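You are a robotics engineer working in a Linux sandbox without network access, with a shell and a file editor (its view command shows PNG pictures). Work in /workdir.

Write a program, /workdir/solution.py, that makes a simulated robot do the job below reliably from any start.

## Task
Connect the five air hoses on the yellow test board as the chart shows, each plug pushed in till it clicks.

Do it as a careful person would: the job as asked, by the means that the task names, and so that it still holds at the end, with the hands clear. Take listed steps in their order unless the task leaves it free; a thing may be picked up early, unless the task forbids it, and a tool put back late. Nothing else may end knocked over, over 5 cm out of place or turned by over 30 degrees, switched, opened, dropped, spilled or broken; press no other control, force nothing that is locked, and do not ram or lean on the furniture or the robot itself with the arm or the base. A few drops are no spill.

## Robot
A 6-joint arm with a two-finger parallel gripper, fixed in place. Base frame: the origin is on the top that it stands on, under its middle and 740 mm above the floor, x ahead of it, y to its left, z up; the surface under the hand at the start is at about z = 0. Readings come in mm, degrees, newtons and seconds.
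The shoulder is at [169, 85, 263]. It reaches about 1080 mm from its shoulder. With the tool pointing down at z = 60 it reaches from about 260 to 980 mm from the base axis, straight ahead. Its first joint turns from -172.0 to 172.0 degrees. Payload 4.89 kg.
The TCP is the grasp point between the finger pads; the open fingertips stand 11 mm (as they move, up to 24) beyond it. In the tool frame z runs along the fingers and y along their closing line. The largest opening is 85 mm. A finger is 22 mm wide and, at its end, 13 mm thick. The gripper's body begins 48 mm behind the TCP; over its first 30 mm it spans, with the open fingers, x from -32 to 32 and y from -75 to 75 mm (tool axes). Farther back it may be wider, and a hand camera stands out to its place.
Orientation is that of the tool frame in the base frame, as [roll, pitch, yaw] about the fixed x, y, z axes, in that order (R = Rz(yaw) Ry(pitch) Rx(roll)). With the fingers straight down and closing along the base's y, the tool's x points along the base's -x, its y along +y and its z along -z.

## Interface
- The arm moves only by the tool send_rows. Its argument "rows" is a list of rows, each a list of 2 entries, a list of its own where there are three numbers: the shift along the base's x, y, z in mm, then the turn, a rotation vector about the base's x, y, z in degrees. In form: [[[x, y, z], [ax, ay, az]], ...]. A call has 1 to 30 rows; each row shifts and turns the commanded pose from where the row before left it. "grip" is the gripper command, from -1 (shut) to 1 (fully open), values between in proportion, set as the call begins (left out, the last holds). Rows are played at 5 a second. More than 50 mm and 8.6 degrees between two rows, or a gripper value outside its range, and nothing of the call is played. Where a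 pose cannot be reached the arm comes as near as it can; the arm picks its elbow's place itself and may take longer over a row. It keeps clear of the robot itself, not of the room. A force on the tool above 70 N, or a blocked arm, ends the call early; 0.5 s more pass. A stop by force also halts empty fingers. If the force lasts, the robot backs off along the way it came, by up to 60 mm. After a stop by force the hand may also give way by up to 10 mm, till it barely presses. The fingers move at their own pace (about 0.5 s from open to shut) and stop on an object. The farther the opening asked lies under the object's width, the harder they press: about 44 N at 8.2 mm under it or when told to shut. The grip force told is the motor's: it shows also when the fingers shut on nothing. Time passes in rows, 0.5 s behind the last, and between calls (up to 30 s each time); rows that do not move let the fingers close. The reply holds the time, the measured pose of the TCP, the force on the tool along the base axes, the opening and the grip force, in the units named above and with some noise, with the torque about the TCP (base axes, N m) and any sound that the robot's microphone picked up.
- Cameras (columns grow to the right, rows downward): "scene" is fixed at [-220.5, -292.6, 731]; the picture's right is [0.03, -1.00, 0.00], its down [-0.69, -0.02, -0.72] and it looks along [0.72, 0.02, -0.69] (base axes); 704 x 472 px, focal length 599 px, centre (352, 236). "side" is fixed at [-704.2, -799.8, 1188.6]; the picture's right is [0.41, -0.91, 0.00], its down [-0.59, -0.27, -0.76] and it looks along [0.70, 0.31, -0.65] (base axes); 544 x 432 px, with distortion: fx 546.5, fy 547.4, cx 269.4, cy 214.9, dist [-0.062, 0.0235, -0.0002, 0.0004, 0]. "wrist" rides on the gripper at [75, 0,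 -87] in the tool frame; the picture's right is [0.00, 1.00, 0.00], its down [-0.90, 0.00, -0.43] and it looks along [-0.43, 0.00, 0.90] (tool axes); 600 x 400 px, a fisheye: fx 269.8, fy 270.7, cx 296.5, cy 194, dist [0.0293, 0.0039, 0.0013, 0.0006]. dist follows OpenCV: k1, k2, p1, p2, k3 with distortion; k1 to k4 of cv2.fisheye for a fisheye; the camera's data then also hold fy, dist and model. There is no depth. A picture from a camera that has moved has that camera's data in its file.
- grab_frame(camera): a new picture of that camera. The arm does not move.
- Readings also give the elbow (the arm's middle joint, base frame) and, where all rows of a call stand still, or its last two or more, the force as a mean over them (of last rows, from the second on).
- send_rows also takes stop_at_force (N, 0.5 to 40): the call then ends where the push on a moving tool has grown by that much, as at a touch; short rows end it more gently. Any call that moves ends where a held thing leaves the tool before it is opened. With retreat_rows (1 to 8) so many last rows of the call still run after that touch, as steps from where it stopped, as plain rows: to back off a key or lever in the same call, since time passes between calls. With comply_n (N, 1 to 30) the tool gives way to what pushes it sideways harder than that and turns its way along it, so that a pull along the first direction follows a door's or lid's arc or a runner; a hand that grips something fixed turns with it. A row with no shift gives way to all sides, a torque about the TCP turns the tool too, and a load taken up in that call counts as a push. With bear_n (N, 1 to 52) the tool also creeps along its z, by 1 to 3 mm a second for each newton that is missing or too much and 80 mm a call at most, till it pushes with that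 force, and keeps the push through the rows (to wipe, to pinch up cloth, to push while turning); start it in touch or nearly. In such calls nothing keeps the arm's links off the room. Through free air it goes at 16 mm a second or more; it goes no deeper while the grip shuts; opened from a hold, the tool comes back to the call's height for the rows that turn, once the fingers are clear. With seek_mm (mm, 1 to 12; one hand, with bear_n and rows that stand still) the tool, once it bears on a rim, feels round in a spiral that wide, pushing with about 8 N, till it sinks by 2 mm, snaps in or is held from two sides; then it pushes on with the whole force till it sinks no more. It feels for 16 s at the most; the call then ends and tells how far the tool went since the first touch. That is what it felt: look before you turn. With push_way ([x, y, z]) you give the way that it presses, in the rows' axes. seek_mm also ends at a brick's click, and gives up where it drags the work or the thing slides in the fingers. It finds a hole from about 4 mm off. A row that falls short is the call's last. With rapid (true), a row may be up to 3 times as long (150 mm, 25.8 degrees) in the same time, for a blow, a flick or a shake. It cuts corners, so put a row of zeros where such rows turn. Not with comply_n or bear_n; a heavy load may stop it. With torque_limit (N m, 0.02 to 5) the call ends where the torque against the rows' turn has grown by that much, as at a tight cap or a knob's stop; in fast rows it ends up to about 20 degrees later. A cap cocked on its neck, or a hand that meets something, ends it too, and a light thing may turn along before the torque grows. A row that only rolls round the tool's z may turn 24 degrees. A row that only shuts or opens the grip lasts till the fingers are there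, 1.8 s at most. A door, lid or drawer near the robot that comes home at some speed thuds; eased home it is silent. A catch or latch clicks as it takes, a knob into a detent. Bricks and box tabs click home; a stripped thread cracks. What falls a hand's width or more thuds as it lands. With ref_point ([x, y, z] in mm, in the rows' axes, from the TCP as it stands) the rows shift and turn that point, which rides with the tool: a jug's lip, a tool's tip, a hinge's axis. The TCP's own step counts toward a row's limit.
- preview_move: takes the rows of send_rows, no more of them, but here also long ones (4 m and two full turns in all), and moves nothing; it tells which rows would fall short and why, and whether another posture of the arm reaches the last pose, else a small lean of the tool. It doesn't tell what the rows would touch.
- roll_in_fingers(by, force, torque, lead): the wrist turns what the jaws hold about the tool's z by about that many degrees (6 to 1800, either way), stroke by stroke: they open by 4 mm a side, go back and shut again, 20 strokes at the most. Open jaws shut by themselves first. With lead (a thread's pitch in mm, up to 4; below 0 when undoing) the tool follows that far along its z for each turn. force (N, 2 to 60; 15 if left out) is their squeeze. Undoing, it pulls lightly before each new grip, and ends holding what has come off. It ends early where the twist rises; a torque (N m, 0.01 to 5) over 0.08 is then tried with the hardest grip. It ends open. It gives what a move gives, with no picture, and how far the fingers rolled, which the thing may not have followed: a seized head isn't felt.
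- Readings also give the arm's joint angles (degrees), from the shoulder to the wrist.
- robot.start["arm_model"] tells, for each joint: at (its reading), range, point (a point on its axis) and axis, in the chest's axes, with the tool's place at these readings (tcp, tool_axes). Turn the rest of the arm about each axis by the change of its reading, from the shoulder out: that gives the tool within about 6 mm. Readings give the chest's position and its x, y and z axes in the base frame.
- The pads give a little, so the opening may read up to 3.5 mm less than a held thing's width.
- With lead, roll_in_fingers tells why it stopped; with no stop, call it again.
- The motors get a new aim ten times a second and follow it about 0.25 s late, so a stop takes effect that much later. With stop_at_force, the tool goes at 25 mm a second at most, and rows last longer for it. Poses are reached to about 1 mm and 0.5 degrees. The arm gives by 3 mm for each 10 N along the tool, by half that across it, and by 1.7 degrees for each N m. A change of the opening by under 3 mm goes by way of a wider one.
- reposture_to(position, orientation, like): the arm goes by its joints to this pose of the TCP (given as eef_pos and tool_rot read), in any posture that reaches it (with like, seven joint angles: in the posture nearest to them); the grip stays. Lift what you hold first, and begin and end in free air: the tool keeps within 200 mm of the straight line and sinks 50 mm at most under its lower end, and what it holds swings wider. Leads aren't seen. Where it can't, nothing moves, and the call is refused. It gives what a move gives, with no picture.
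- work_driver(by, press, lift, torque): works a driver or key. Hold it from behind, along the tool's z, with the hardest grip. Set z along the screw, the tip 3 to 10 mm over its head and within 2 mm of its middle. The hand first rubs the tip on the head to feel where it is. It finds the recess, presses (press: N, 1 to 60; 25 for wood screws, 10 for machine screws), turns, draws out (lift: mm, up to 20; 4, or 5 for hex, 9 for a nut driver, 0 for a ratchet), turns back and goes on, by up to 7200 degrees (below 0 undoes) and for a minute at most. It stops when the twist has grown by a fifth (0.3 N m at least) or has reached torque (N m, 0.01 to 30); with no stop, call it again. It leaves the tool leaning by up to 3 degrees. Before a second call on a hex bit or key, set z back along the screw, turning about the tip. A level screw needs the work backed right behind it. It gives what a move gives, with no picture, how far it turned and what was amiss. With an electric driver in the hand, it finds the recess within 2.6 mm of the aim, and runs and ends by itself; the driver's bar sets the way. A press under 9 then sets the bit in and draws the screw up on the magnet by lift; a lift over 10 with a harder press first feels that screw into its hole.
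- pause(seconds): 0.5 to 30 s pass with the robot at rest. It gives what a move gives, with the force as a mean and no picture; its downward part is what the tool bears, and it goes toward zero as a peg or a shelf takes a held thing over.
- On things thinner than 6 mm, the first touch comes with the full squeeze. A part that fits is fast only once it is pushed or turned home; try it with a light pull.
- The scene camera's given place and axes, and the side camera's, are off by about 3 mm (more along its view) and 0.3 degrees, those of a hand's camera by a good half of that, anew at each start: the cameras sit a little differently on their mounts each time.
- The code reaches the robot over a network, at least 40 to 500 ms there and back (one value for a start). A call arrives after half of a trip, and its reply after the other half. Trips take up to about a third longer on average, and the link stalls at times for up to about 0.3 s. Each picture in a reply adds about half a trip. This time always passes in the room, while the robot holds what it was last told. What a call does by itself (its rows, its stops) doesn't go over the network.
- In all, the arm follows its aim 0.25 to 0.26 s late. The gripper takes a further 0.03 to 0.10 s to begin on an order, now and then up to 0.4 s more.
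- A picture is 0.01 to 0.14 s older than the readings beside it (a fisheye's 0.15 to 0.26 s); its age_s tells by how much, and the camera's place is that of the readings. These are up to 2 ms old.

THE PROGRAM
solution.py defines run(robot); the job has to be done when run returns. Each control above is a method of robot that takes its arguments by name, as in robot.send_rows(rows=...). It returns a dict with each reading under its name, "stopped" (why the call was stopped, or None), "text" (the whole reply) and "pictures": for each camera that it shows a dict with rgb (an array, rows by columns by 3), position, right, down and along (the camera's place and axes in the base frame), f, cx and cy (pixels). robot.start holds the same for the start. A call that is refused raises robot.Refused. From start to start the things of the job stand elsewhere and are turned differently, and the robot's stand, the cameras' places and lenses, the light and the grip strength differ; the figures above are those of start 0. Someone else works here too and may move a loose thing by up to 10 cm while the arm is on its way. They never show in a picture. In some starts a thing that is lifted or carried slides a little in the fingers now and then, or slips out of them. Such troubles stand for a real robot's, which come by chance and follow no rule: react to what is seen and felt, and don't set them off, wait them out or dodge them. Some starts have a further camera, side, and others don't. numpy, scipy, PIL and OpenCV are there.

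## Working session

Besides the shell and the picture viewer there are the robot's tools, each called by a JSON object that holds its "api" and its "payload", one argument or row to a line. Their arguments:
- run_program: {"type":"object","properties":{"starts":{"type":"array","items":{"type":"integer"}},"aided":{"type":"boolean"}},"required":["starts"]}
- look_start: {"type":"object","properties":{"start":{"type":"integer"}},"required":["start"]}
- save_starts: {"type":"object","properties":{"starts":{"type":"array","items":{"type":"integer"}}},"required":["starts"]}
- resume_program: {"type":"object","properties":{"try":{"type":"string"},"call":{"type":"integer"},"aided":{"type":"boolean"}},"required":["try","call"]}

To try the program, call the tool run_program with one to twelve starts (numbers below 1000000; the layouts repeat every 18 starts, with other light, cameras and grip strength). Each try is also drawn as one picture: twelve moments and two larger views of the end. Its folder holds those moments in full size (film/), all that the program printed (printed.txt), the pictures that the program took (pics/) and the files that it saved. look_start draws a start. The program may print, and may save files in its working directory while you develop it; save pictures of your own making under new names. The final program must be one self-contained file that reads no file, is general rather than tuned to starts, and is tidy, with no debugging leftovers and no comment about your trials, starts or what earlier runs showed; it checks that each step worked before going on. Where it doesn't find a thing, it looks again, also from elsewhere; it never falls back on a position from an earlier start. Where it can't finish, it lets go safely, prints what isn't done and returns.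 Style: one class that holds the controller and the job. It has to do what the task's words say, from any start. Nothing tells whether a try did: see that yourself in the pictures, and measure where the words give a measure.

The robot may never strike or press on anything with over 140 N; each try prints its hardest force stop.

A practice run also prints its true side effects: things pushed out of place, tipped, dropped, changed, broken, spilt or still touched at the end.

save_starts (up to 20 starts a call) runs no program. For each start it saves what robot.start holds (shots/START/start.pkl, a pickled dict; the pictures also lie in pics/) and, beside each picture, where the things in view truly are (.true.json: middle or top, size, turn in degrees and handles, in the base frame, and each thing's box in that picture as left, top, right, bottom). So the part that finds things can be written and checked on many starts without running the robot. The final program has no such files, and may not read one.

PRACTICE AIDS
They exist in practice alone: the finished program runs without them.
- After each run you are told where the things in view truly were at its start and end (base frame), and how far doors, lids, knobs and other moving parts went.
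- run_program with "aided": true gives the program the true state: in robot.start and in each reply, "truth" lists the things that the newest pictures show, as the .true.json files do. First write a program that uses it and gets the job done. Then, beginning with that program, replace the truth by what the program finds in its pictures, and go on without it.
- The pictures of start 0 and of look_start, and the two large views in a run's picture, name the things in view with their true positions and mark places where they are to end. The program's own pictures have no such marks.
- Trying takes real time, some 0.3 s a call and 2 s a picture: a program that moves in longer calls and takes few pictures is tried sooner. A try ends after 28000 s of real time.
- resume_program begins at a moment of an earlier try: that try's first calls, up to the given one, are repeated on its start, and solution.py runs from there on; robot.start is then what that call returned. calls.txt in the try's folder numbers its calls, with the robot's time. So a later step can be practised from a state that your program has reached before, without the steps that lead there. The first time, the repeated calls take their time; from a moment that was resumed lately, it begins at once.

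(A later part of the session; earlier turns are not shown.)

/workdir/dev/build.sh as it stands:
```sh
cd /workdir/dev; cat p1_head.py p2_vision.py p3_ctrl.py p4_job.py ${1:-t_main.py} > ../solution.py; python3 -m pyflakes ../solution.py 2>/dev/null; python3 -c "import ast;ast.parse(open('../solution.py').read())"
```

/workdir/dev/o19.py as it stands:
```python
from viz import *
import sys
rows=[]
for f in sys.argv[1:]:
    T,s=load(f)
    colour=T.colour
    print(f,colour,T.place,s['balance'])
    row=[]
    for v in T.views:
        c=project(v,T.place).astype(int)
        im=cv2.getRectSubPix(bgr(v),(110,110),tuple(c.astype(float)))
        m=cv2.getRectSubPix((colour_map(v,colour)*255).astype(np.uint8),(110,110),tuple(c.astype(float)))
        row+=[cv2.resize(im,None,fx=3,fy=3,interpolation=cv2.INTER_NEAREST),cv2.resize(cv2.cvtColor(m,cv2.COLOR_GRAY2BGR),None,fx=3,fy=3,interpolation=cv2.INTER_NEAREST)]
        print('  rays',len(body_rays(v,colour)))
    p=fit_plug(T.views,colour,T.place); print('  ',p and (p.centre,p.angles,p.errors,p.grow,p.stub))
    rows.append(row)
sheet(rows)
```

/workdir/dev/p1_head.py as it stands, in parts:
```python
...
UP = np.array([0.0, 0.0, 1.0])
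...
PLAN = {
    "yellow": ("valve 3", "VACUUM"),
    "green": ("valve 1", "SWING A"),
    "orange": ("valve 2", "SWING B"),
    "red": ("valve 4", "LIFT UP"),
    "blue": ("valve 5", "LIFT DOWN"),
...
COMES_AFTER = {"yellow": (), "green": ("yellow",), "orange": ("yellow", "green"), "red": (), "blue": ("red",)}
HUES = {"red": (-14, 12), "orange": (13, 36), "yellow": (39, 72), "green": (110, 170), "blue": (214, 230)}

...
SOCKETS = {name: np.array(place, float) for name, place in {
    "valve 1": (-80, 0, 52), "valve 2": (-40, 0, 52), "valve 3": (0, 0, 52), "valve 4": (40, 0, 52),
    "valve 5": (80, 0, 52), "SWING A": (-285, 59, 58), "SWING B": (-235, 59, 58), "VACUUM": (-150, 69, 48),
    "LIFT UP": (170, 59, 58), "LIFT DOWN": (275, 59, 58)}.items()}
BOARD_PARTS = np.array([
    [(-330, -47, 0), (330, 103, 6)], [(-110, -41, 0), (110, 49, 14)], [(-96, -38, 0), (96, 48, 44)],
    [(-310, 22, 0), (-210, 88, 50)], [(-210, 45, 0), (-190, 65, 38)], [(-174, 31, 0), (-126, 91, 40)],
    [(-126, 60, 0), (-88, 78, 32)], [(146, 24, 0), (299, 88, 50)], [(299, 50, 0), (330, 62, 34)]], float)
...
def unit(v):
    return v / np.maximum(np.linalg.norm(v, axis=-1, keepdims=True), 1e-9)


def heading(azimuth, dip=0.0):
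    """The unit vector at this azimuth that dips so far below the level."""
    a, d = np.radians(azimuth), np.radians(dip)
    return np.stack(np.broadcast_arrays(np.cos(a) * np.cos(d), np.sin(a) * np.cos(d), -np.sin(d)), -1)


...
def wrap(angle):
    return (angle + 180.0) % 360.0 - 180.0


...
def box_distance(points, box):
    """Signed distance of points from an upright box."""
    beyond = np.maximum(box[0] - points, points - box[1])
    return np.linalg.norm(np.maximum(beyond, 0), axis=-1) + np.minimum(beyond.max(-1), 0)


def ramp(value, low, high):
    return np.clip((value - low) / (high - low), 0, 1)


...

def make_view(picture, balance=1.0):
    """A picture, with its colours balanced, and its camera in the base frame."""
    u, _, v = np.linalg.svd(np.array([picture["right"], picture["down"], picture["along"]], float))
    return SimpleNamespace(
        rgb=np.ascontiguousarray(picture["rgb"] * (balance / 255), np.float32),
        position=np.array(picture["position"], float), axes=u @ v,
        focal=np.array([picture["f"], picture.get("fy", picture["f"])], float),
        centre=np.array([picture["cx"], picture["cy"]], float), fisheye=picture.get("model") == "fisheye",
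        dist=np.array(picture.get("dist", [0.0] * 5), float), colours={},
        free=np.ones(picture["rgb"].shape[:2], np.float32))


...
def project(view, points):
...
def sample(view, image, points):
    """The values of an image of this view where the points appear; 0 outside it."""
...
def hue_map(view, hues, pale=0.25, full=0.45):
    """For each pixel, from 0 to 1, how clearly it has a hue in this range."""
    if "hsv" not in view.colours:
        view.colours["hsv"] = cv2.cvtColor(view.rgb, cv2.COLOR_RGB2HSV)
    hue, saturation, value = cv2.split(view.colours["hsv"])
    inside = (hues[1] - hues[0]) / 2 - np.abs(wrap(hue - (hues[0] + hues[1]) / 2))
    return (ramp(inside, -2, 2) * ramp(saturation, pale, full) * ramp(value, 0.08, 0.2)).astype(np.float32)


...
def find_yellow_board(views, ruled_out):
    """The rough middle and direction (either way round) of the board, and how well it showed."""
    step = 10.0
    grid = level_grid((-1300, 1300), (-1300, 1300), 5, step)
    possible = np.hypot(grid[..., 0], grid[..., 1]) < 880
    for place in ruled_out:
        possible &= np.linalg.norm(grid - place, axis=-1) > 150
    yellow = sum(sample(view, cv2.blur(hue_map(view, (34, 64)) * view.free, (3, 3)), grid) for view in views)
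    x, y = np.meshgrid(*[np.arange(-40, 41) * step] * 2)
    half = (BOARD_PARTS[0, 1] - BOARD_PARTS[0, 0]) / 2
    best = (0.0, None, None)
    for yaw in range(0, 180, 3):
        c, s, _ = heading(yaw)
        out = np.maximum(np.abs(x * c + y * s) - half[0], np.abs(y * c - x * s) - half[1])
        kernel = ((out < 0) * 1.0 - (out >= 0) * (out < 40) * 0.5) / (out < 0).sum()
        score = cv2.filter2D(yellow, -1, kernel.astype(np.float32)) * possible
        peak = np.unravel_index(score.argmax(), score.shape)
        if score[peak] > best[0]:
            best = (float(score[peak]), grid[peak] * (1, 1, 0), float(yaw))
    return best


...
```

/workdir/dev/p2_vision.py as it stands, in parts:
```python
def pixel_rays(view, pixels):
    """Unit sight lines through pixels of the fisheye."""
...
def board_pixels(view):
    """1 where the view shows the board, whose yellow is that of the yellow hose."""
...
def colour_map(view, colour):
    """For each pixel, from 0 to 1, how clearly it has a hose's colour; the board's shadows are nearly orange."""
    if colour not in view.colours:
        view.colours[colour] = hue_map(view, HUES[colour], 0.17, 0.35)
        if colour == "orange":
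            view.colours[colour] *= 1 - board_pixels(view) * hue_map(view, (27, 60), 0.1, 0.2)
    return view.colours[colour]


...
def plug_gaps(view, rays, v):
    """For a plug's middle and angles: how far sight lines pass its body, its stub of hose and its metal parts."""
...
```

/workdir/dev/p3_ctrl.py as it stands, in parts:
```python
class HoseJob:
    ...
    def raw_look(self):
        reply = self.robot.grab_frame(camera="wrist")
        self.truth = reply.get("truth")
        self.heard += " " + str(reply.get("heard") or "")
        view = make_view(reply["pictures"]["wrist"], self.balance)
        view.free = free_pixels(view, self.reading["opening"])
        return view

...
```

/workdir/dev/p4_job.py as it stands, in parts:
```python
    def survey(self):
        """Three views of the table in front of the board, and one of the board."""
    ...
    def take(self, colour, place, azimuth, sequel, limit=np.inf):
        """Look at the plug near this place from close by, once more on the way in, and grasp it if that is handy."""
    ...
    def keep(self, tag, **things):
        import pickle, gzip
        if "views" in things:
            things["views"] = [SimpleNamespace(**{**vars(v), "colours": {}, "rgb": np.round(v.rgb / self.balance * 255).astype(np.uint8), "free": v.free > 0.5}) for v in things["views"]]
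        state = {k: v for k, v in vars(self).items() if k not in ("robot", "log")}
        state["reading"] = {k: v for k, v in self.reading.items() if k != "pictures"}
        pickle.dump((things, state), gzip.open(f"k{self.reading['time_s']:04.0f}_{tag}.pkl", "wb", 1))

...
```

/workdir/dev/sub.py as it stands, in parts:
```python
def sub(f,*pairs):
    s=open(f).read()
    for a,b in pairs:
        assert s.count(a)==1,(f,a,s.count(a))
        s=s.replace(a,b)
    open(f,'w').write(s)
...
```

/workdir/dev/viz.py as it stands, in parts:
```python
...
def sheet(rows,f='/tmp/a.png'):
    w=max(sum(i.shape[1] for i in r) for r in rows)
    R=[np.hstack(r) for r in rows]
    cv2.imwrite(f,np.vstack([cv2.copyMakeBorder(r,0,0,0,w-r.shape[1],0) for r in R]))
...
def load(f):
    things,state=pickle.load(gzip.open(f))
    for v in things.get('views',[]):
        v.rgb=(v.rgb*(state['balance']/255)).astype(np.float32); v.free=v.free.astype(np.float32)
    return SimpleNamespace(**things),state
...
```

View /tmp/a.png

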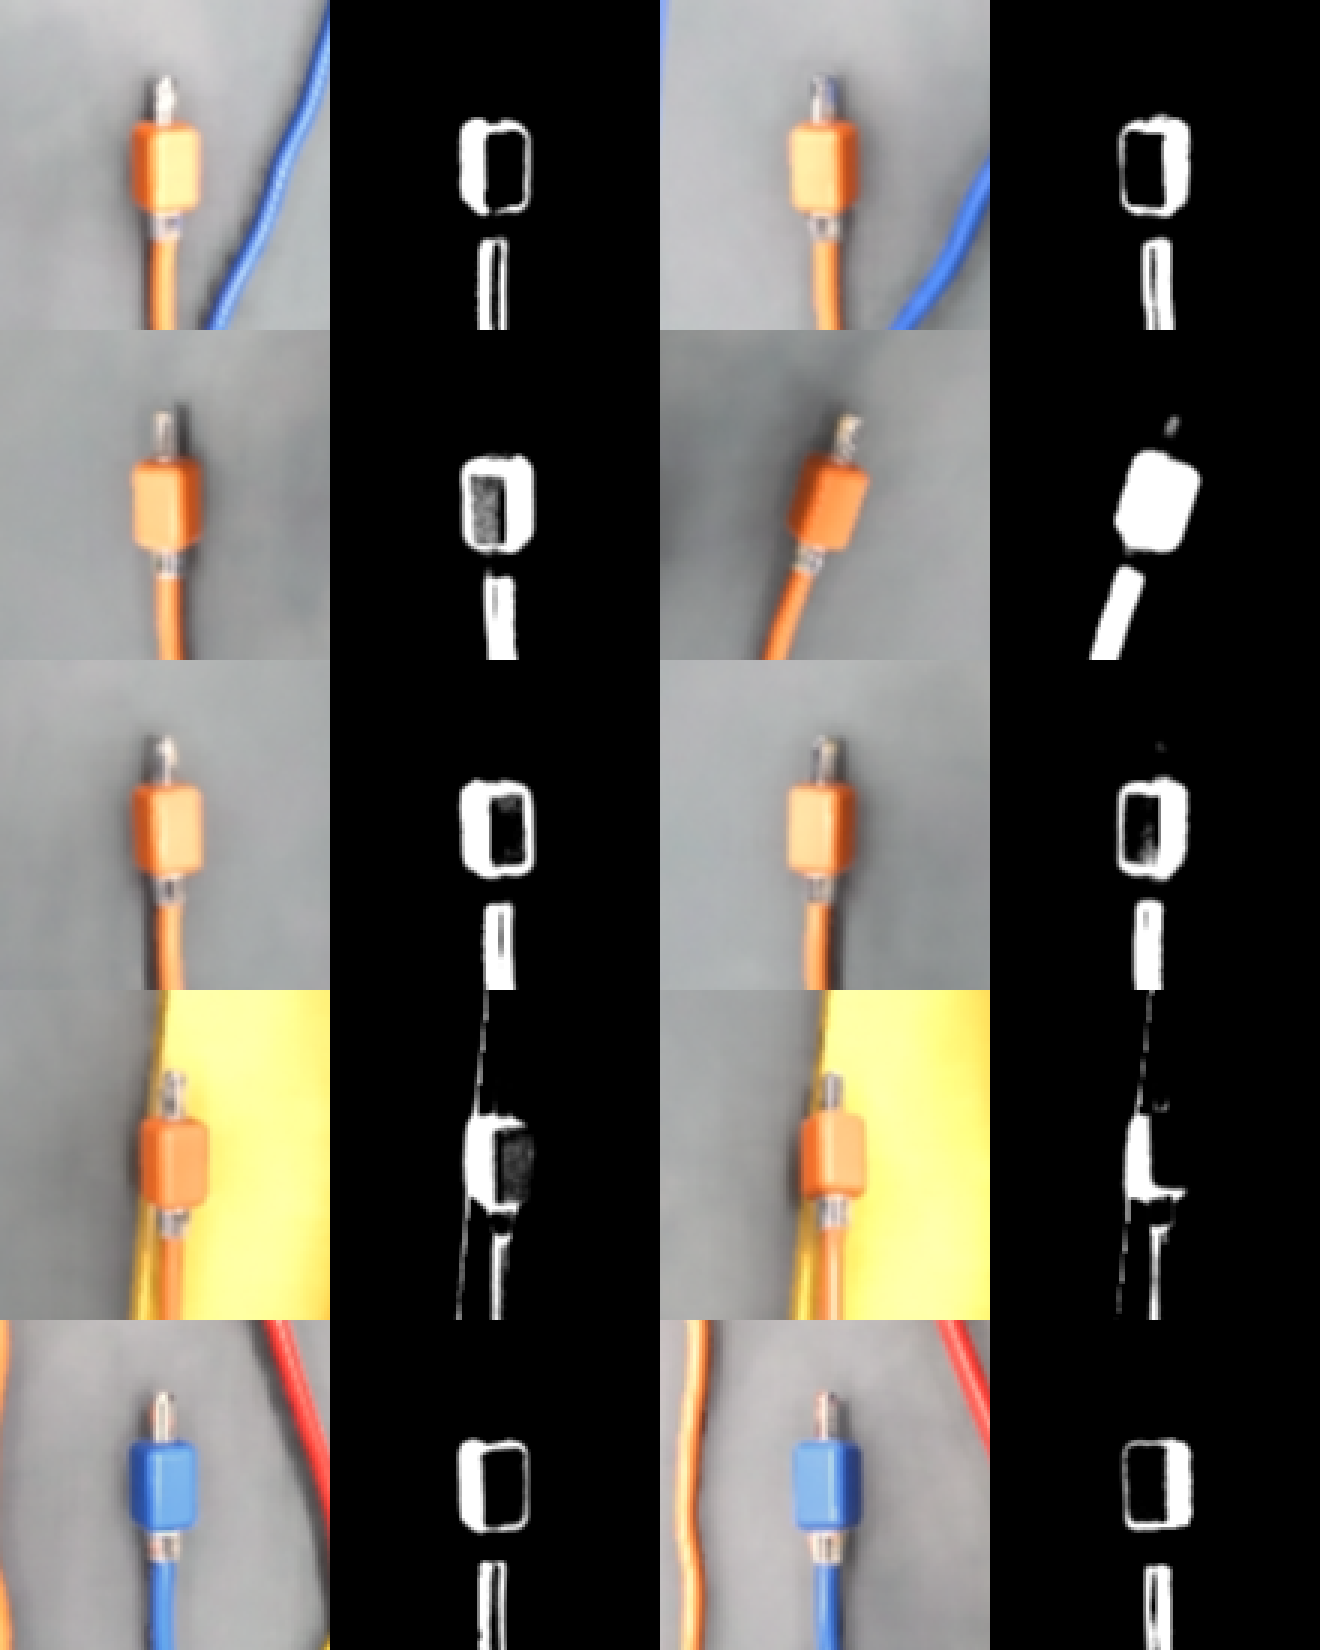

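```bash
cd /workdir/dev; ls ../runs/*/k*take.pkl | wc -l; ls -d ../runs/*/ | wc -l; python3 -c "import matplotlib; print(matplotlib.__version__)"; cat > o20.py <<'E'
from viz import *
import os
rng=np.random.default_rng(0)
out=[]
fs=sorted(glob.glob('/workdir/runs/0[12]*/k*take.pkl'))
for f in fs:
    try: things,s=pickle.load(gzip.open(f))
    except Exception as e: continue
    p=things.get('plug')
    if p is None or not getattr(p,'sound',False) or 'views' not in things: continue
    start=int(f.split('_start')[1].split('/')[0])
    for v in things['views']:
        if v.rgb.dtype!=np.uint8: continue
        c=np.round(project(v,p.centre)).astype(int); sc=np.linalg.norm(p.centre-v.position)/v.focal[0]; r=int(16/sc)
        px=c+np.stack(np.meshgrid(np.arange(-r,r+1),np.arange(-r,r+1)),-1).reshape(-1,2)
        px=px[((px>=0)&(px<(600,400))).all(1)]
        if not len(px): continue
        b,st,me=plug_gaps(v,pixel_rays(v,px),np.r_[p.centre,p.angles])
        px=px[(b<-2.0)&(me>-3.5)|(b<-3)]
        px=px[v.free[px[:,1],px[:,0]]>0.5]
        if len(px)>40: px=px[rng.choice(len(px),40,replace=False)]
        for q in px: out.append((list(PLAN).index(p.colour),start,*v.rgb[q[1],q[0]],*s['balance']))
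    v=things['views'][0]
    if v.rgb.dtype==np.uint8:
        g=np.stack([rng.uniform(-325,325,150),rng.uniform(-45,100,150),np.full(150,6.)],1)
        ray=unit(v.position-g); ok=np.ones(len(g),bool)
        for t in range(0,90,6):
            ok&=box_distance((g+t*ray)[:,None],BOARD_PARTS[1:].transpose(1,0,2)).min(1)>3
        q=np.round(project(v,g)).astype(int); ok&=((q>=0)&(q<(600,400))).all(1)
        for a in q[ok]:
            if v.free[a[1],a[0]]: out.append((5,start,*v.rgb[a[1],a[0]],*s['balance']))
        g=np.stack([rng.uniform(-325,325,30),rng.uniform(-400,-300,30),np.full(30,0.)],1)
        q=np.round(project(v,g)).astype(int); ok=((q>=0)&(q<(600,400))).all(1)
        for a in q[ok]:
            if v.free[a[1],a[0]]: out.append((6,start,*v.rgb[a[1],a[0]],*s['balance']))
        g=np.stack([rng.uniform(-325,325,30),rng.uniform(-260,-60,30),np.full(30,0.)],1)
        q=np.round(project(v,g)).astype(int); ok=((q>=0)&(q<(600,400))).all(1)
        for a in q[ok]:
            if v.free[a[1],a[0]]: out.append((7,start,*v.rgb[a[1],a[0]],*s['balance']))
np.save('/tmp/px.npy',np.array(out,float)); print(len(out))
E
time python3 o20.py
```

```text
285
50
44175Traceback (most recent call last):
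  File "<string>", line 1, in <module>
    import matplotlib; print(matplotlib.__version__)
    ^^^^^^^^^^^^^^^^^
ModuleNotFoundError: No module named 'matplotlib'

real	0m9.281s
user	0m8.638s
sys	0m0.412s
```

```bash
cd /workdir/dev; cat > o21.py <<'E'
from viz import *
D=np.load('/tmp/px.npy')
cols=[(0,220,220),(0,200,0),(0,120,255),(0,0,255),(255,80,0),(255,255,255),(255,0,255),(128,128,128)]
rgb=(D[:,2:5]*D[:,5:8]/255).astype(np.float32)
raw=(D[:,2:5]/255).astype(np.float32)
def plot(x,y,sel,xr,yr,title,ticks):
    im=np.zeros((520,820,3),np.uint8)
    for t in ticks[0]:
        u=int((t-xr[0])/(xr[1]-xr[0])*800)+10; cv2.line(im,(u,0),(u,520),(45,45,45)); cv2.putText(im,str(t),(u-8,515),0,.35,(255,255,255))
    for t in ticks[1]:
        u=int(505-(t-yr[0])/(yr[1]-yr[0])*490); cv2.line(im,(0,u),(820,u),(45,45,45)); cv2.putText(im,str(t),(0,u),0,.35,(255,255,255))
    idx=np.nonzero(sel)[0]; np.random.default_rng(0).shuffle(idx)
    for i in idx:
        u=int((x[i]-xr[0])/(xr[1]-xr[0])*800)+10; v=int(505-(y[i]-yr[0])/(yr[1]-yr[0])*490)
        if 0<=u<819 and 0<=v<519: im[v:v+2,u:u+2]=cols[int(D[i,0])]
    cv2.putText(im,title,(300,15),0,.5,(255,255,255)); return im
h,s,v=cv2.cvtColor(rgb[None],cv2.COLOR_RGB2HSV)[0].T
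hw=wrap(h)
top=raw.max(1)
warm=np.isin(D[:,0],(0,2,3,5)); cold=np.isin(D[:,0],(1,4,6,7))
T=([*range(-20,90,10)],[0,.2,.4,.6,.8,1])
T2=([*range(100,270,10)],[0,.2,.4,.6,.8,1])
sheet([[plot(hw,s,warm&(top<.97),(-20,80),(0,1),'unclipped hue/sat',T),plot(hw,s,warm&(top>=.97),(-20,80),(0,1),'clipped hue/sat',T)],
[plot(hw,np.median(raw,1),warm,(-20,80),(0,1),'hue / middle channel',T),plot(hw,top,warm,(-20,80),(0,1),'hue / top',T)],
[plot(h,s,cold,(100,260),(0,1),'hue/sat',T2),plot(h,top,cold&(s>.2),(100,260),(0,1),'hue/top',T2)]])
print(collections.Counter(D[:,1]) if 0 else np.unique(D[:,1]))
E
python3 o21.py
```

```text
[ 0.  1.  2.  3.  4.  5.  6.  7.  8.  9. 10. 11. 12. 13. 14. 15. 16. 17.]
```

View /tmp/a.png

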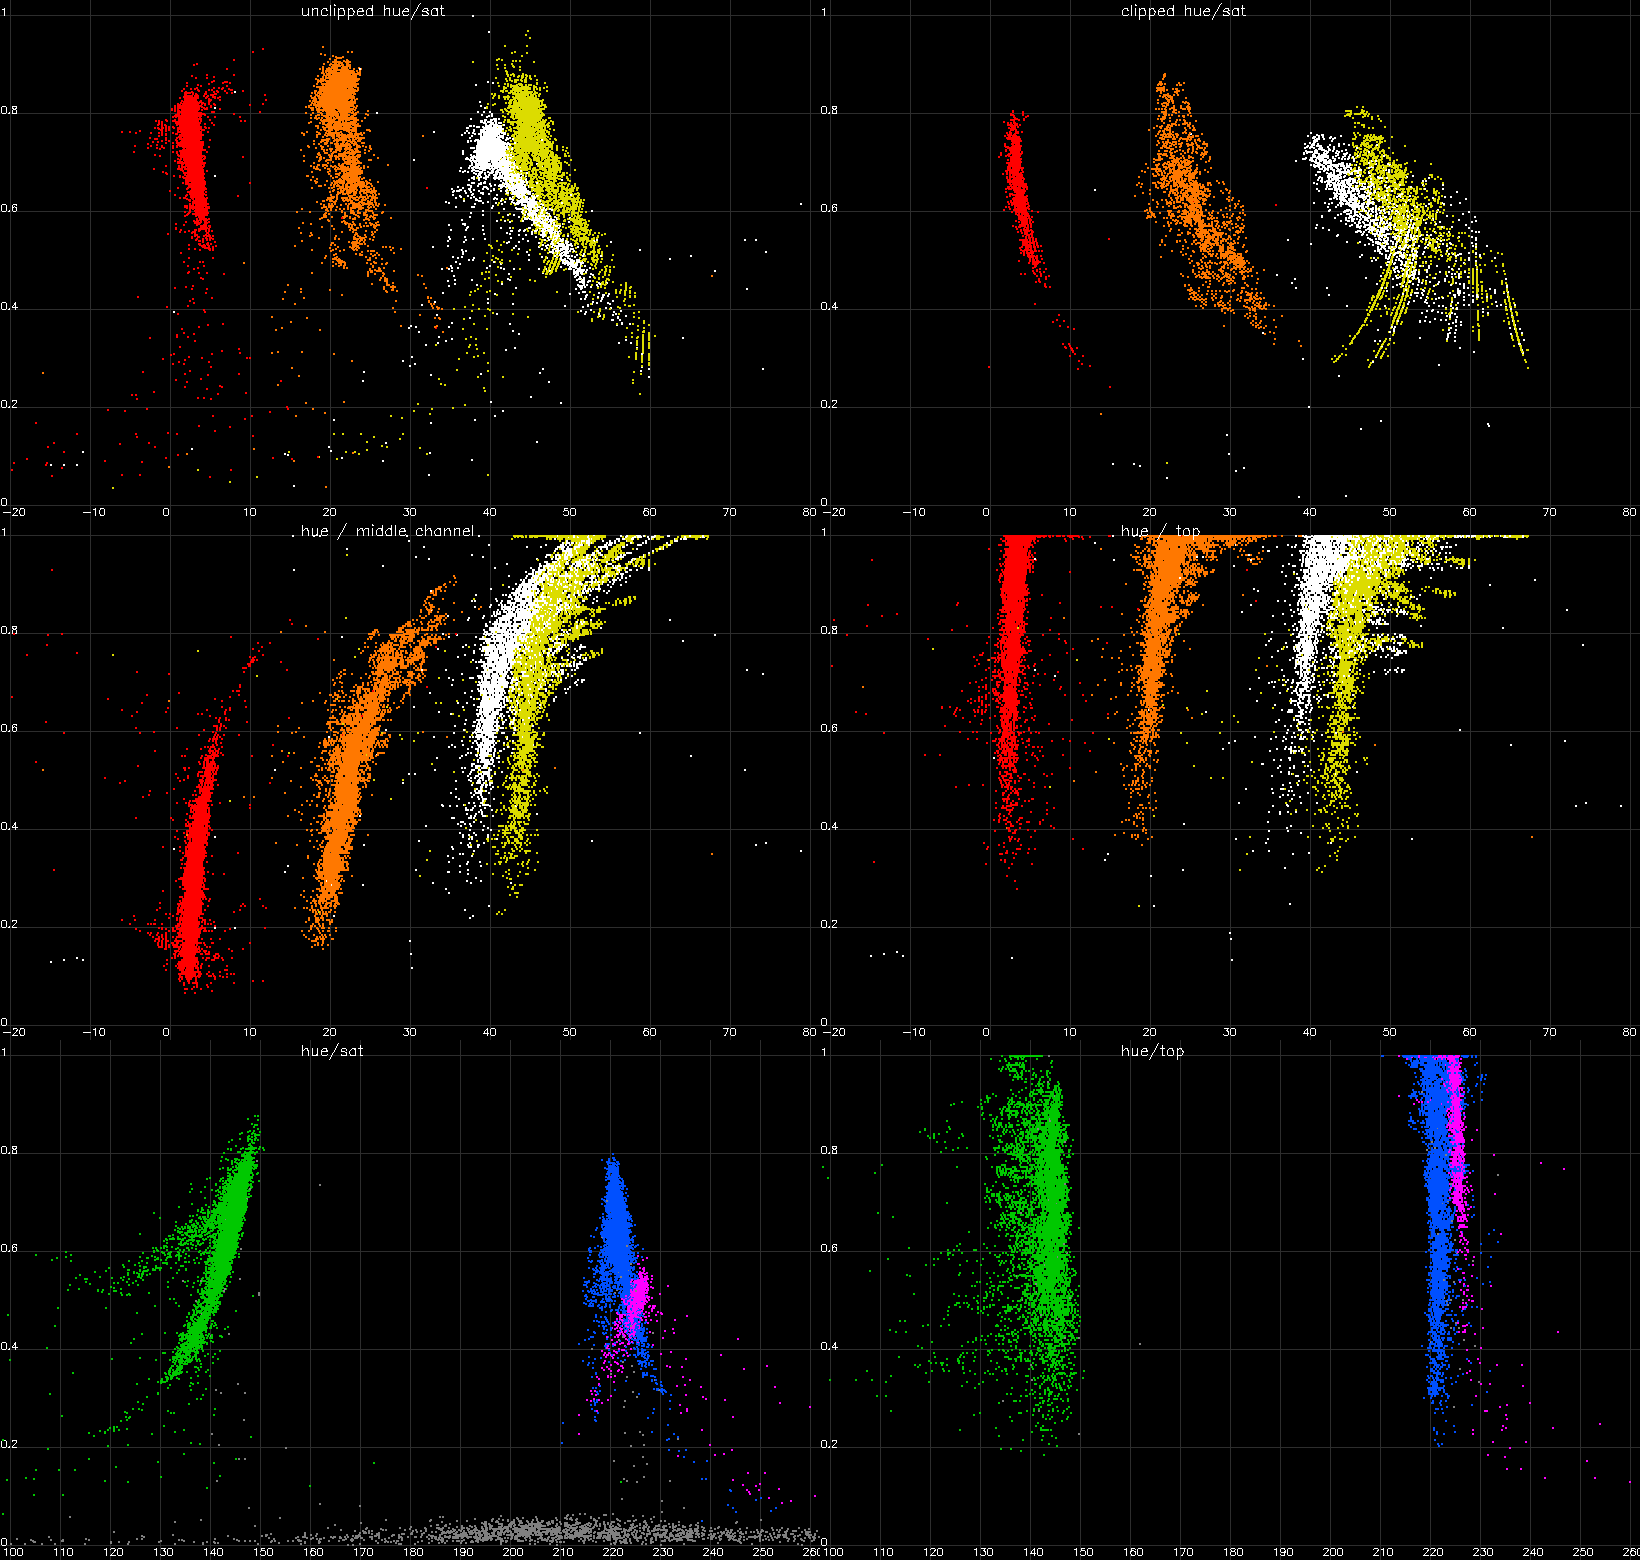

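```bash
cd /workdir/dev; cat > /tmp/q.py <<'E'
import sys; sys.path.insert(0,'/workdir/dev')
from viz import *
out=[]
for f in sorted(glob.glob('/workdir/runs/0[12]*/k*lost.pkl')):
    things,s=pickle.load(gzip.open(f))
    if 'place' not in things: continue
    for v in things['views']:
        c=np.round(project(v,things['place']+5*UP)).astype(int)
        if not (3<c[0]<596 and 3<c[1]<396): continue
        px=v.rgb[c[1]-2:c[1]+3,c[0]-2:c[0]+3].reshape(-1,3)
        m=np.median(px,0); b=(m*s['balance']/255).astype(np.float32)
        h=cv2.cvtColor(b[None,None],cv2.COLOR_RGB2HSV)[0,0]
        if h[1]>.2: print(f[14:],things['colour'],m,h, np.median(b).round(2))
R=[]
for f in sorted(glob.glob('/workdir/runs/0[12]*/k*survey.pkl'))[::5]:
    T,s=load(f)
    if len(T.views)<4: continue
    v=T.views[2] if np.linalg.norm(T.views[2].position[:2]-(0,-60))<80 else T.views[1]
    for n,m in SOCKETS.items():
        if n in s['seated'] or sample(v,v.free,m)<.9: continue
        c=sample(v,v.rgb,m+5.3*heading(np.arange(0,360,45.)))
        R+=list(np.c_[cv2.cvtColor(c[None],cv2.COLOR_RGB2HSV)[0],np.median(c,1)])
R=np.array(R); R=R[R[:,1]>.3]
D=np.load('/tmp/px.npy'); D=D[D[:,0]==4]; rgb=(D[:,2:5]*D[:,5:8]/255).astype(np.float32); H=np.c_[cv2.cvtColor(rgb[None],cv2.COLOR_RGB2HSV)[0],np.median(rgb,1)]
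for lo in np.arange(.1,.95,.1):
    a=R[(R[:,3]>=lo)&(R[:,3]<lo+.1),0]; b=H[(H[:,3]>=lo)&(H[:,3]<lo+.1),0]
    print(round(lo,1),len(a),np.percentile(a,[5,50,95]) if len(a) else '',len(b),np.percentile(b,[1,5,50,95,99]) if len(b) else '')
E
python3 /tmp/q.py
```

```text
017_start0/k0772_lost.pkl green [ 82. 189. 139.] [143.66   0.54   0.75] 0.51
017_start0/k0772_lost.pkl green [ 74. 126.  97.] [132.73   0.37   0.5 ] 0.35
017_start0/k0901_lost.pkl green [ 76. 175. 122.] [139.69   0.54   0.69] 0.44
017_start0/k0901_lost.pkl green [ 51. 116.  83.] [141.16   0.53   0.46] 0.3
017_start0/k0916_lost.pkl green [ 50. 174. 116.] [146.4    0.69   0.69] 0.42
017_start0/k0916_lost.pkl green [ 59. 220. 147.] [147.49   0.71   0.87] 0.53
017_start0/k0931_lost.pkl green [ 48. 177. 117.] [146.78   0.71   0.7 ] 0.43
017_start0/k0931_lost.pkl green [ 49. 186. 124.] [147.6    0.72   0.74] 0.45
017_start0/k1346_lost.pkl green [ 50. 162. 109.] [145.77   0.67   0.64] 0.4
017_start0/k1346_lost.pkl green [ 54. 202. 134.] [147.16   0.71   0.8 ] 0.49
017_start4/k0164_lost.pkl red [176.  41.  35.] [2.65 0.81 0.71] 0.16
017_start4/k0164_lost.pkl red [179.  41.  35.] [2.59 0.81 0.73] 0.16
017_start4/k0176_lost.pkl red [181.  44.  37.] [3.   0.81 0.73] 0.17
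017_start4/k0176_lost.pkl red [186.  43.  36.] [2.87 0.82 0.75] 0.17
017_start4/k0188_lost.pkl red [186.  44.  37.] [2.9  0.81 0.75] 0.17
017_start4/k0188_lost.pkl red [198.  47.  39.] [3.09 0.81 0.8 ] 0.18
017_start4/k0570_lost.pkl green [ 24. 120.  69.] [147.14   0.79   0.47] 0.27
019_start9/k0508_lost.pkl orange [251. 138.  62.] [22.55  0.77  1.04] 0.54
019_start9/k0508_lost.pkl orange [255. 142.  52.] [24.85  0.81  1.05] 0.55
021_start14/k0200_lost.pkl orange [254. 244. 181.] [50.44  0.31  1.02] 0.97
021_start14/k0200_lost.pkl orange [255. 231. 169.] [42.75  0.36  1.02] 0.91
021_start14/k0208_lost.pkl orange [254. 183. 125.] [27.24  0.53  1.02] 0.72
021_start14/k0208_lost.pkl orange [255. 238. 180.] [45.59  0.32  1.02] 0.94
021_start14/k0214_lost.pkl orange [255. 180. 114.] [28.21  0.57  1.02] 0.71
021_start14/k0214_lost.pkl orange [255. 228. 185.] [36.99  0.3   1.02] 0.9
021_start14/k0248_lost.pkl orange [255. 213. 150.] [35.95  0.43  1.02] 0.84
021_start14/k0248_lost.pkl orange [255. 159.  86.] [25.95  0.68  1.02] 0.63
021_start14/k0488_lost.pkl orange [255. 224. 167.] [38.7   0.37  1.02] 0.89
021_start14/k0488_lost.pkl orange [254. 221. 166.] [37.44  0.37  1.02] 0.87
021_start14/k0494_lost.pkl orange [255. 236. 181.] [43.95  0.32  1.02] 0.93
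021_start14/k0494_lost.pkl orange [254. 195. 134.] [30.66  0.49  1.02] 0.77
021_start14/k0501_lost.pkl orange [255. 187. 116.] [30.68  0.56  1.02] 0.74
021_start14/k0501_lost.pkl orange [255. 236. 184.] [43.36  0.31  1.02] 0.93
021_start16/k0777_lost.pkl orange [254. 179. 114.] [27.29  0.56  1.01] 0.7
021_start16/k0777_lost.pkl orange [255. 208. 148.] [32.71  0.43  1.02] 0.82
021_start16/k0784_lost.pkl orange [249. 169. 108.] [25.46  0.58  0.99] 0.66
021_start16/k0784_lost.pkl orange [253. 190. 135.] [27.35  0.48  1.01] 0.75
021_start16/k0792_lost.pkl orange [255. 193. 131.] [29.31  0.5   1.02] 0.76
021_start16/k0792_lost.pkl orange [255. 164.  93.] [25.81  0.64  1.02] 0.64
021_start16/k0851_lost.pkl orange [255. 173. 110.] [25.57  0.58  1.02] 0.68
021_start16/k0851_lost.pkl orange [255. 213. 150.] [34.93  0.43  1.02] 0.84
021_start16/k0856_lost.pkl orange [255. 182. 117.] [27.67  0.55  1.02] 0.71
021_start16/k0856_lost.pkl orange [255. 197. 132.] [30.94  0.5   1.02] 0.77
021_start17/k0045_lost.pkl blue [115. 178. 255.] [210.19   0.48   0.93] 0.71
021_start17/k0045_lost.pkl blue [133. 186. 255.] [211.21   0.4    0.93] 0.74
021_start8/k1313_lost.pkl green [ 62. 160.  88.] [135.94   0.61   0.63] 0.35
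021_start8/k1313_lost.pkl green [111. 177. 101.] [112.45   0.43   0.7 ] 0.44
021_start8/k1793_lost.pkl green [ 66. 128.  73.] [126.93   0.49   0.51] 0.29
021_start8/k1793_lost.pkl green [ 67. 188. 112.] [142.29   0.65   0.74] 0.44
021_start8/k1799_lost.pkl green [ 86. 177. 109.] [135.23   0.52   0.7 ] 0.43
021_start8/k1799_lost.pkl green [ 86. 124.  91.] [128.23   0.31   0.49] 0.36
021_start8/k1847_lost.pkl green [ 38. 125.  71.] [142.73   0.7    0.49] 0.28
021_start8/k1847_lost.pkl green [ 86. 162.  98.] [129.61   0.47   0.64] 0.39
021_start8/k2170_lost.pkl green [ 72. 130.  90.] [138.68   0.45   0.51] 0.35
021_start8/k2170_lost.pkl green [ 57. 204. 123.] [146.88   0.72   0.81] 0.48
021_start8/k2192_lost.pkl green [ 49. 193. 116.] [147.85   0.75   0.76] 0.46
021_start8/k2192_lost.pkl green [69. 98. 71.] [124.55   0.3    0.39] 0.28
021_start8/k2589_lost.pkl orange [255. 161.  86.] [26.92  0.66  1.  ] 0.64
021_start8/k2589_lost.pkl orange [255. 159.  82.] [26.99  0.68  1.  ] 0.63
021_start8/k2596_lost.pkl orange [255. 169.  98.] [27.46  0.61  1.  ] 0.67
021_start8/k2596_lost.pkl orange [255. 170. 107.] [25.88  0.58  1.  ] 0.67
0.1 0  234 [219.2  219.65 221.23 223.53 225.32]
0.2 4 [216.84 217.69 218.39] 911 [219.63 220.08 221.5  223.63 225.06]
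0.3 394 [214.96 216.94 220.06] 1184 [219.45 219.9  221.57 224.07 226.87]
0.4 702 [214.96 217.08 219.86] 1488 [218.94 219.53 221.71 225.4  228.45]
0.5 338 [212.92 217.23 219.35] 1364 [216.03 217.95 220.95 225.04 226.56]
0.6 29 [169.13 218.41 219.42] 403 [214.82 215.52 221.98 230.02 253.07]
0.7 5 [46.91 48.1  49.87] 51 [114.27 214.6  217.07 236.72 276.94]
0.8 6 [46.47 51.25 53.62] 5 [ 18.59  50.52 210.4  329.52 345.  ]
0.9 2 [53.9  54.4  54.91] 0 
```

```bash
cd /workdir/dev; cat > /tmp/q.py <<'E'
import sys; sys.path.insert(0,'/workdir/dev')
from viz import *
D=np.load('/tmp/px.npy')
for n in range(18):
    d=D[(D[:,1]==n)&np.isin(D[:,0],(0,5))]
    d=d[d[:,2]-d[:,4]>50]
    o=D[(D[:,1]==n)&(D[:,0]==2)]; o=o[o[:,2]-o[:,4]>50]
    if len(d): print(n,d[0,5:8],'yellow',d[np.argsort(-d[:,4])[[0,5,20]],2:5].astype(int).tolist(),'orange',o[np.argsort(-o[:,4])[[0,5]],2:5].astype(int).tolist() if len(o) else '')
E
python3 /tmp/q.py
```

```text
0 [1.08 1.01 0.93] yellow [[253, 255, 184], [253, 255, 182], [255, 254, 180]] orange 
1 [1.09 1.   0.94] yellow [[255, 255, 202], [255, 255, 198], [255, 255, 194]] orange [[255, 203, 149], [244, 183, 145]]
2 [1.02 0.99 0.99] yellow [[255, 249, 124], [255, 248, 120], [255, 244, 113]] orange [[255, 220, 156], [255, 200, 127]]
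3 [1.05 1.02 0.95] yellow [[245, 227, 174], [246, 234, 137], [246, 237, 124]] orange [[255, 211, 169], [255, 209, 168]]
4 [1.03 1.   0.98] yellow [[219, 217, 144], [217, 216, 141], [218, 216, 135]] orange [[170, 127, 112], [213, 143, 97]]
5 [0.99 0.98 1.04] yellow [[238, 208, 123], [230, 207, 102], [231, 208, 100]] orange [[252, 161, 94], [250, 156, 89]]
6 [1.   0.99 1.02] yellow [[242, 242, 184], [237, 238, 172], [242, 242, 166]] orange [[250, 204, 156], [249, 197, 145]]
7 [1.03 1.01 0.97] yellow [[202, 185, 151], [209, 186, 125], [253, 230, 119]] orange [[214, 168, 155], [236, 182, 138]]
8 [1.   1.01 1.  ] yellow [[255, 254, 175], [254, 254, 167], [255, 255, 159]] orange [[255, 215, 156], [255, 193, 131]]
9 [1.05 0.99 0.96] yellow [[255, 255, 200], [255, 254, 196], [254, 255, 191]] orange [[255, 231, 180], [255, 228, 177]]
10 [1.01 1.   0.99] yellow [[217, 198, 160], [238, 216, 149], [255, 255, 142]] orange [[255, 199, 155], [255, 197, 152]]
11 [0.97 1.01 1.03] yellow [[255, 255, 179], [255, 255, 172], [255, 255, 170]] orange [[248, 205, 190], [253, 203, 148]]
12 [1.08 1.   0.93] yellow [[255, 255, 176], [210, 194, 141], [255, 255, 136]] orange [[213, 173, 159], [255, 163, 107]]
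13 [1.   0.98 1.03] yellow [[250, 247, 133], [250, 245, 128], [242, 237, 122]] orange [[255, 175, 109], [255, 171, 104]]
14 [1.02 1.01 0.98] yellow [[255, 253, 189], [254, 254, 171], [255, 253, 150]] orange [[255, 213, 159], [255, 212, 157]]
15 [1.   1.01 1.  ] yellow [[174, 153, 120], [221, 204, 108], [225, 206, 103]] orange [[239, 161, 114], [238, 160, 112]]
16 [1.02 1.   0.99] yellow [[255, 255, 174], [255, 255, 170], [255, 252, 162]] orange [[255, 209, 159], [254, 202, 154]]
17 [1.07 1.01 0.93] yellow [[255, 255, 194], [254, 254, 184], [254, 255, 178]] orange [[255, 234, 197], [255, 224, 181]]
```

```bash
cd /workdir/dev; cp p1_head.py old_p1_e.py; cp p2_vision.py old_p2_e.py; cp p3_ctrl.py old_p3_e.py; cp p4_job.py old_p4_e.py; cp ../solution.py /tmp/sol_e.py; python3 - <<'E'
from sub import *
sub('p1_head.py',
('''HUES = {"red": (-14, 12), "orange": (13, 36), "yellow": (39, 72), "green": (110, 170), "blue": (214, 230)}''',
 '''HUES = {"red": (-16, 11), "orange": (12, 30), "yellow": (33, 72), "green": (100, 170), "blue": (204, 230)}'''),
('''    u, _, v = np.linalg.svd(np.array([picture["right"], picture["down"], picture["along"]], float))
    return SimpleNamespace(
        rgb=np.ascontiguousarray(picture["rgb"] * (balance / 255), np.float32),
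''','''    u, _, v = np.linalg.svd(np.array([picture["right"], picture["down"], picture["along"]], float))
    return SimpleNamespace(
        rgb=balanced(picture["rgb"] / 255, balance),
'''),
('''def make_view(''','''def balanced(rgb, balance):
    """Take a colour cast out of a picture; overexposed values have none."""
    return np.ascontiguousarray(rgb * (balance - (balance - 1) * ramp(rgb, 0.7, 1)), np.float32)


def make_view('''),
('''    """For each pixel, from 0 to 1, how clearly it has a hue in this range."""
    if "hsv" not in view.colours:
        view.colours["hsv"] = cv2.cvtColor(view.rgb, cv2.COLOR_RGB2HSV)
    hue, saturation, value = cv2.split(view.colours["hsv"])
''','''    """For each pixel, from 0 to 1, how clearly it has a hue in this range. Glare makes warm hues yellower."""
    if "hsv" not in view.colours:
        hue, saturation, value = cv2.split(cv2.cvtColor(view.rgb, cv2.COLOR_RGB2HSV))
        glare = np.maximum(view.rgb.min(2) - 0.25, 0) * ramp(value, 0.75, 0.97)
        view.colours["hsv"] = hue - 40 * glare * (hue < 90), saturation, value
    hue, saturation, value = view.colours["hsv"]
'''),
("hue_map(view, (34, 64))","hue_map(view, (32, 64))"))
sub('p2_vision.py',('''    """For each pixel, from 0 to 1, how clearly it has a hose's colour; the board's shadows are nearly orange."""
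    if colour not in view.colours:
        view.colours[colour] = hue_map(view, HUES[colour], 0.17, 0.35)
        if colour == "orange":
            view.colours[colour] *= 1 - board_pixels(view) * hue_map(view, (27, 60), 0.1, 0.2)
''','''    """For each pixel, from 0 to 1, how clearly it has a hose's colour."""
    if colour not in view.colours:
        view.colours[colour] = hue_map(view, HUES[colour], 0.17, 0.35)
'''))
sub('p3_ctrl.py',('''        view = make_view(reply["pictures"]["wrist"], self.balance)
''','''        view = make_view(reply["pictures"]["wrist"], self.balance)
        view.raw = reply["pictures"]["wrist"]["rgb"]
'''))
sub('p4_job.py',('''"rgb": np.round(v.rgb / self.balance * 255).astype(np.uint8), "free"''','''"rgb": v.raw, "raw": None, "free"'''))
sub('viz.py',("v.rgb=(v.rgb*(state['balance']/255)).astype(np.float32)","v.rgb=balanced(v.rgb/255,state['balance'])"))
E
sh build.sh; python3 o19.py ../runs/021_start14/k0200_lost.pkl ../runs/021_start14/k0494_lost.pkl  $(ls ../runs/021_start16/k*lost.pkl | head -1)  $(ls ../runs/021_start17/k*lost.pkl | head -1) ../runs/021_start8/k2589_lost.pkl; cat o14.py
```

```text
../runs/021_start14/k0200_lost.pkl orange [-117.17 -215.05    7.84] [1.02 1.01 0.98]
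  rays 2
  rays 1
   (array([-117.18, -215.26,    7.42]), array([189.72,  -1.  ,   2.24]), [np.float64(0.24989107080916437), np.float64(0.16417980306164154)], np.float64(0.3025120586811428), np.float32(0.982184))
../runs/021_start14/k0494_lost.pkl orange [ -71.36 -163.28    6.99] [1.02 1.01 0.98]
  rays 1
  rays 2
   (array([ -71.11, -163.47,    8.16]), array([184.04,   3.66,   3.97]), [np.float64(0.11849881769877821), np.float64(0.16519776215746423)], np.float64(0.4532888848712993), np.float32(1.0))
../runs/021_start16/k0777_lost.pkl orange [-190.21  -47.3    12.19] [1.02 1.   0.99]
  rays 1
  rays 3
   (array([-189.76,  -47.42,   14.59]), array([187.41,  -1.53,   1.72]), [np.float64(0.18389742528293287), np.float64(0.19134732733008447)], np.float64(-0.08175290648327099), np.float32(0.99037117))
../runs/021_start17/k0045_lost.pkl blue [-168.92 -201.52    8.55] [1.07 1.01 0.93]
  rays 1
  rays 2
   (array([-168.95, -201.75,    7.1 ]), array([187.65,  -1.15,   4.76]), [np.float64(0.11755646179832976), np.float64(0.10890418578271406)], np.float64(0.03901172534625028), np.float32(1.0))
../runs/021_start8/k2589_lost.pkl orange [271.92 -56.96   5.15] [1.   1.01 1.  ]
  rays 1
  rays 2
   (array([268.11, -55.84,   6.47]), array([-0.26,  2.96,  2.14]), [np.float64(0.26510967116762946), np.float64(0.23627809069875713)], np.float64(0.38549660674507413), np.float32(1.0))
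from viz import *
for run in sys.argv[1:]:
  H={}
  for f in sorted(glob.glob(f'../runs/{run}/k*.pkl')):
    t,s=pickle.load(gzip.open(f))
    for x in s['truth'] or []:
        if x['name'].endswith('hose plug'):
            q=(np.array(x['centre'])-s['origin'])@s['axes']
            for n,m in SOCKETS.items():
                if n in s['seated'] and np.hypot(*(q-m)[:2])<6 and q[2]-m[2]<25:
                    v=(round(q[2]-m[2]-8.9),x['tilt'])
                    if n not in H or H[n][-1][1][0]!=v[0]: H.setdefault(n,[]).append((f[-16:].split('k')[1][:4] if 0 else int(s['reading']['time_s']),v))
  print(run,H)
```

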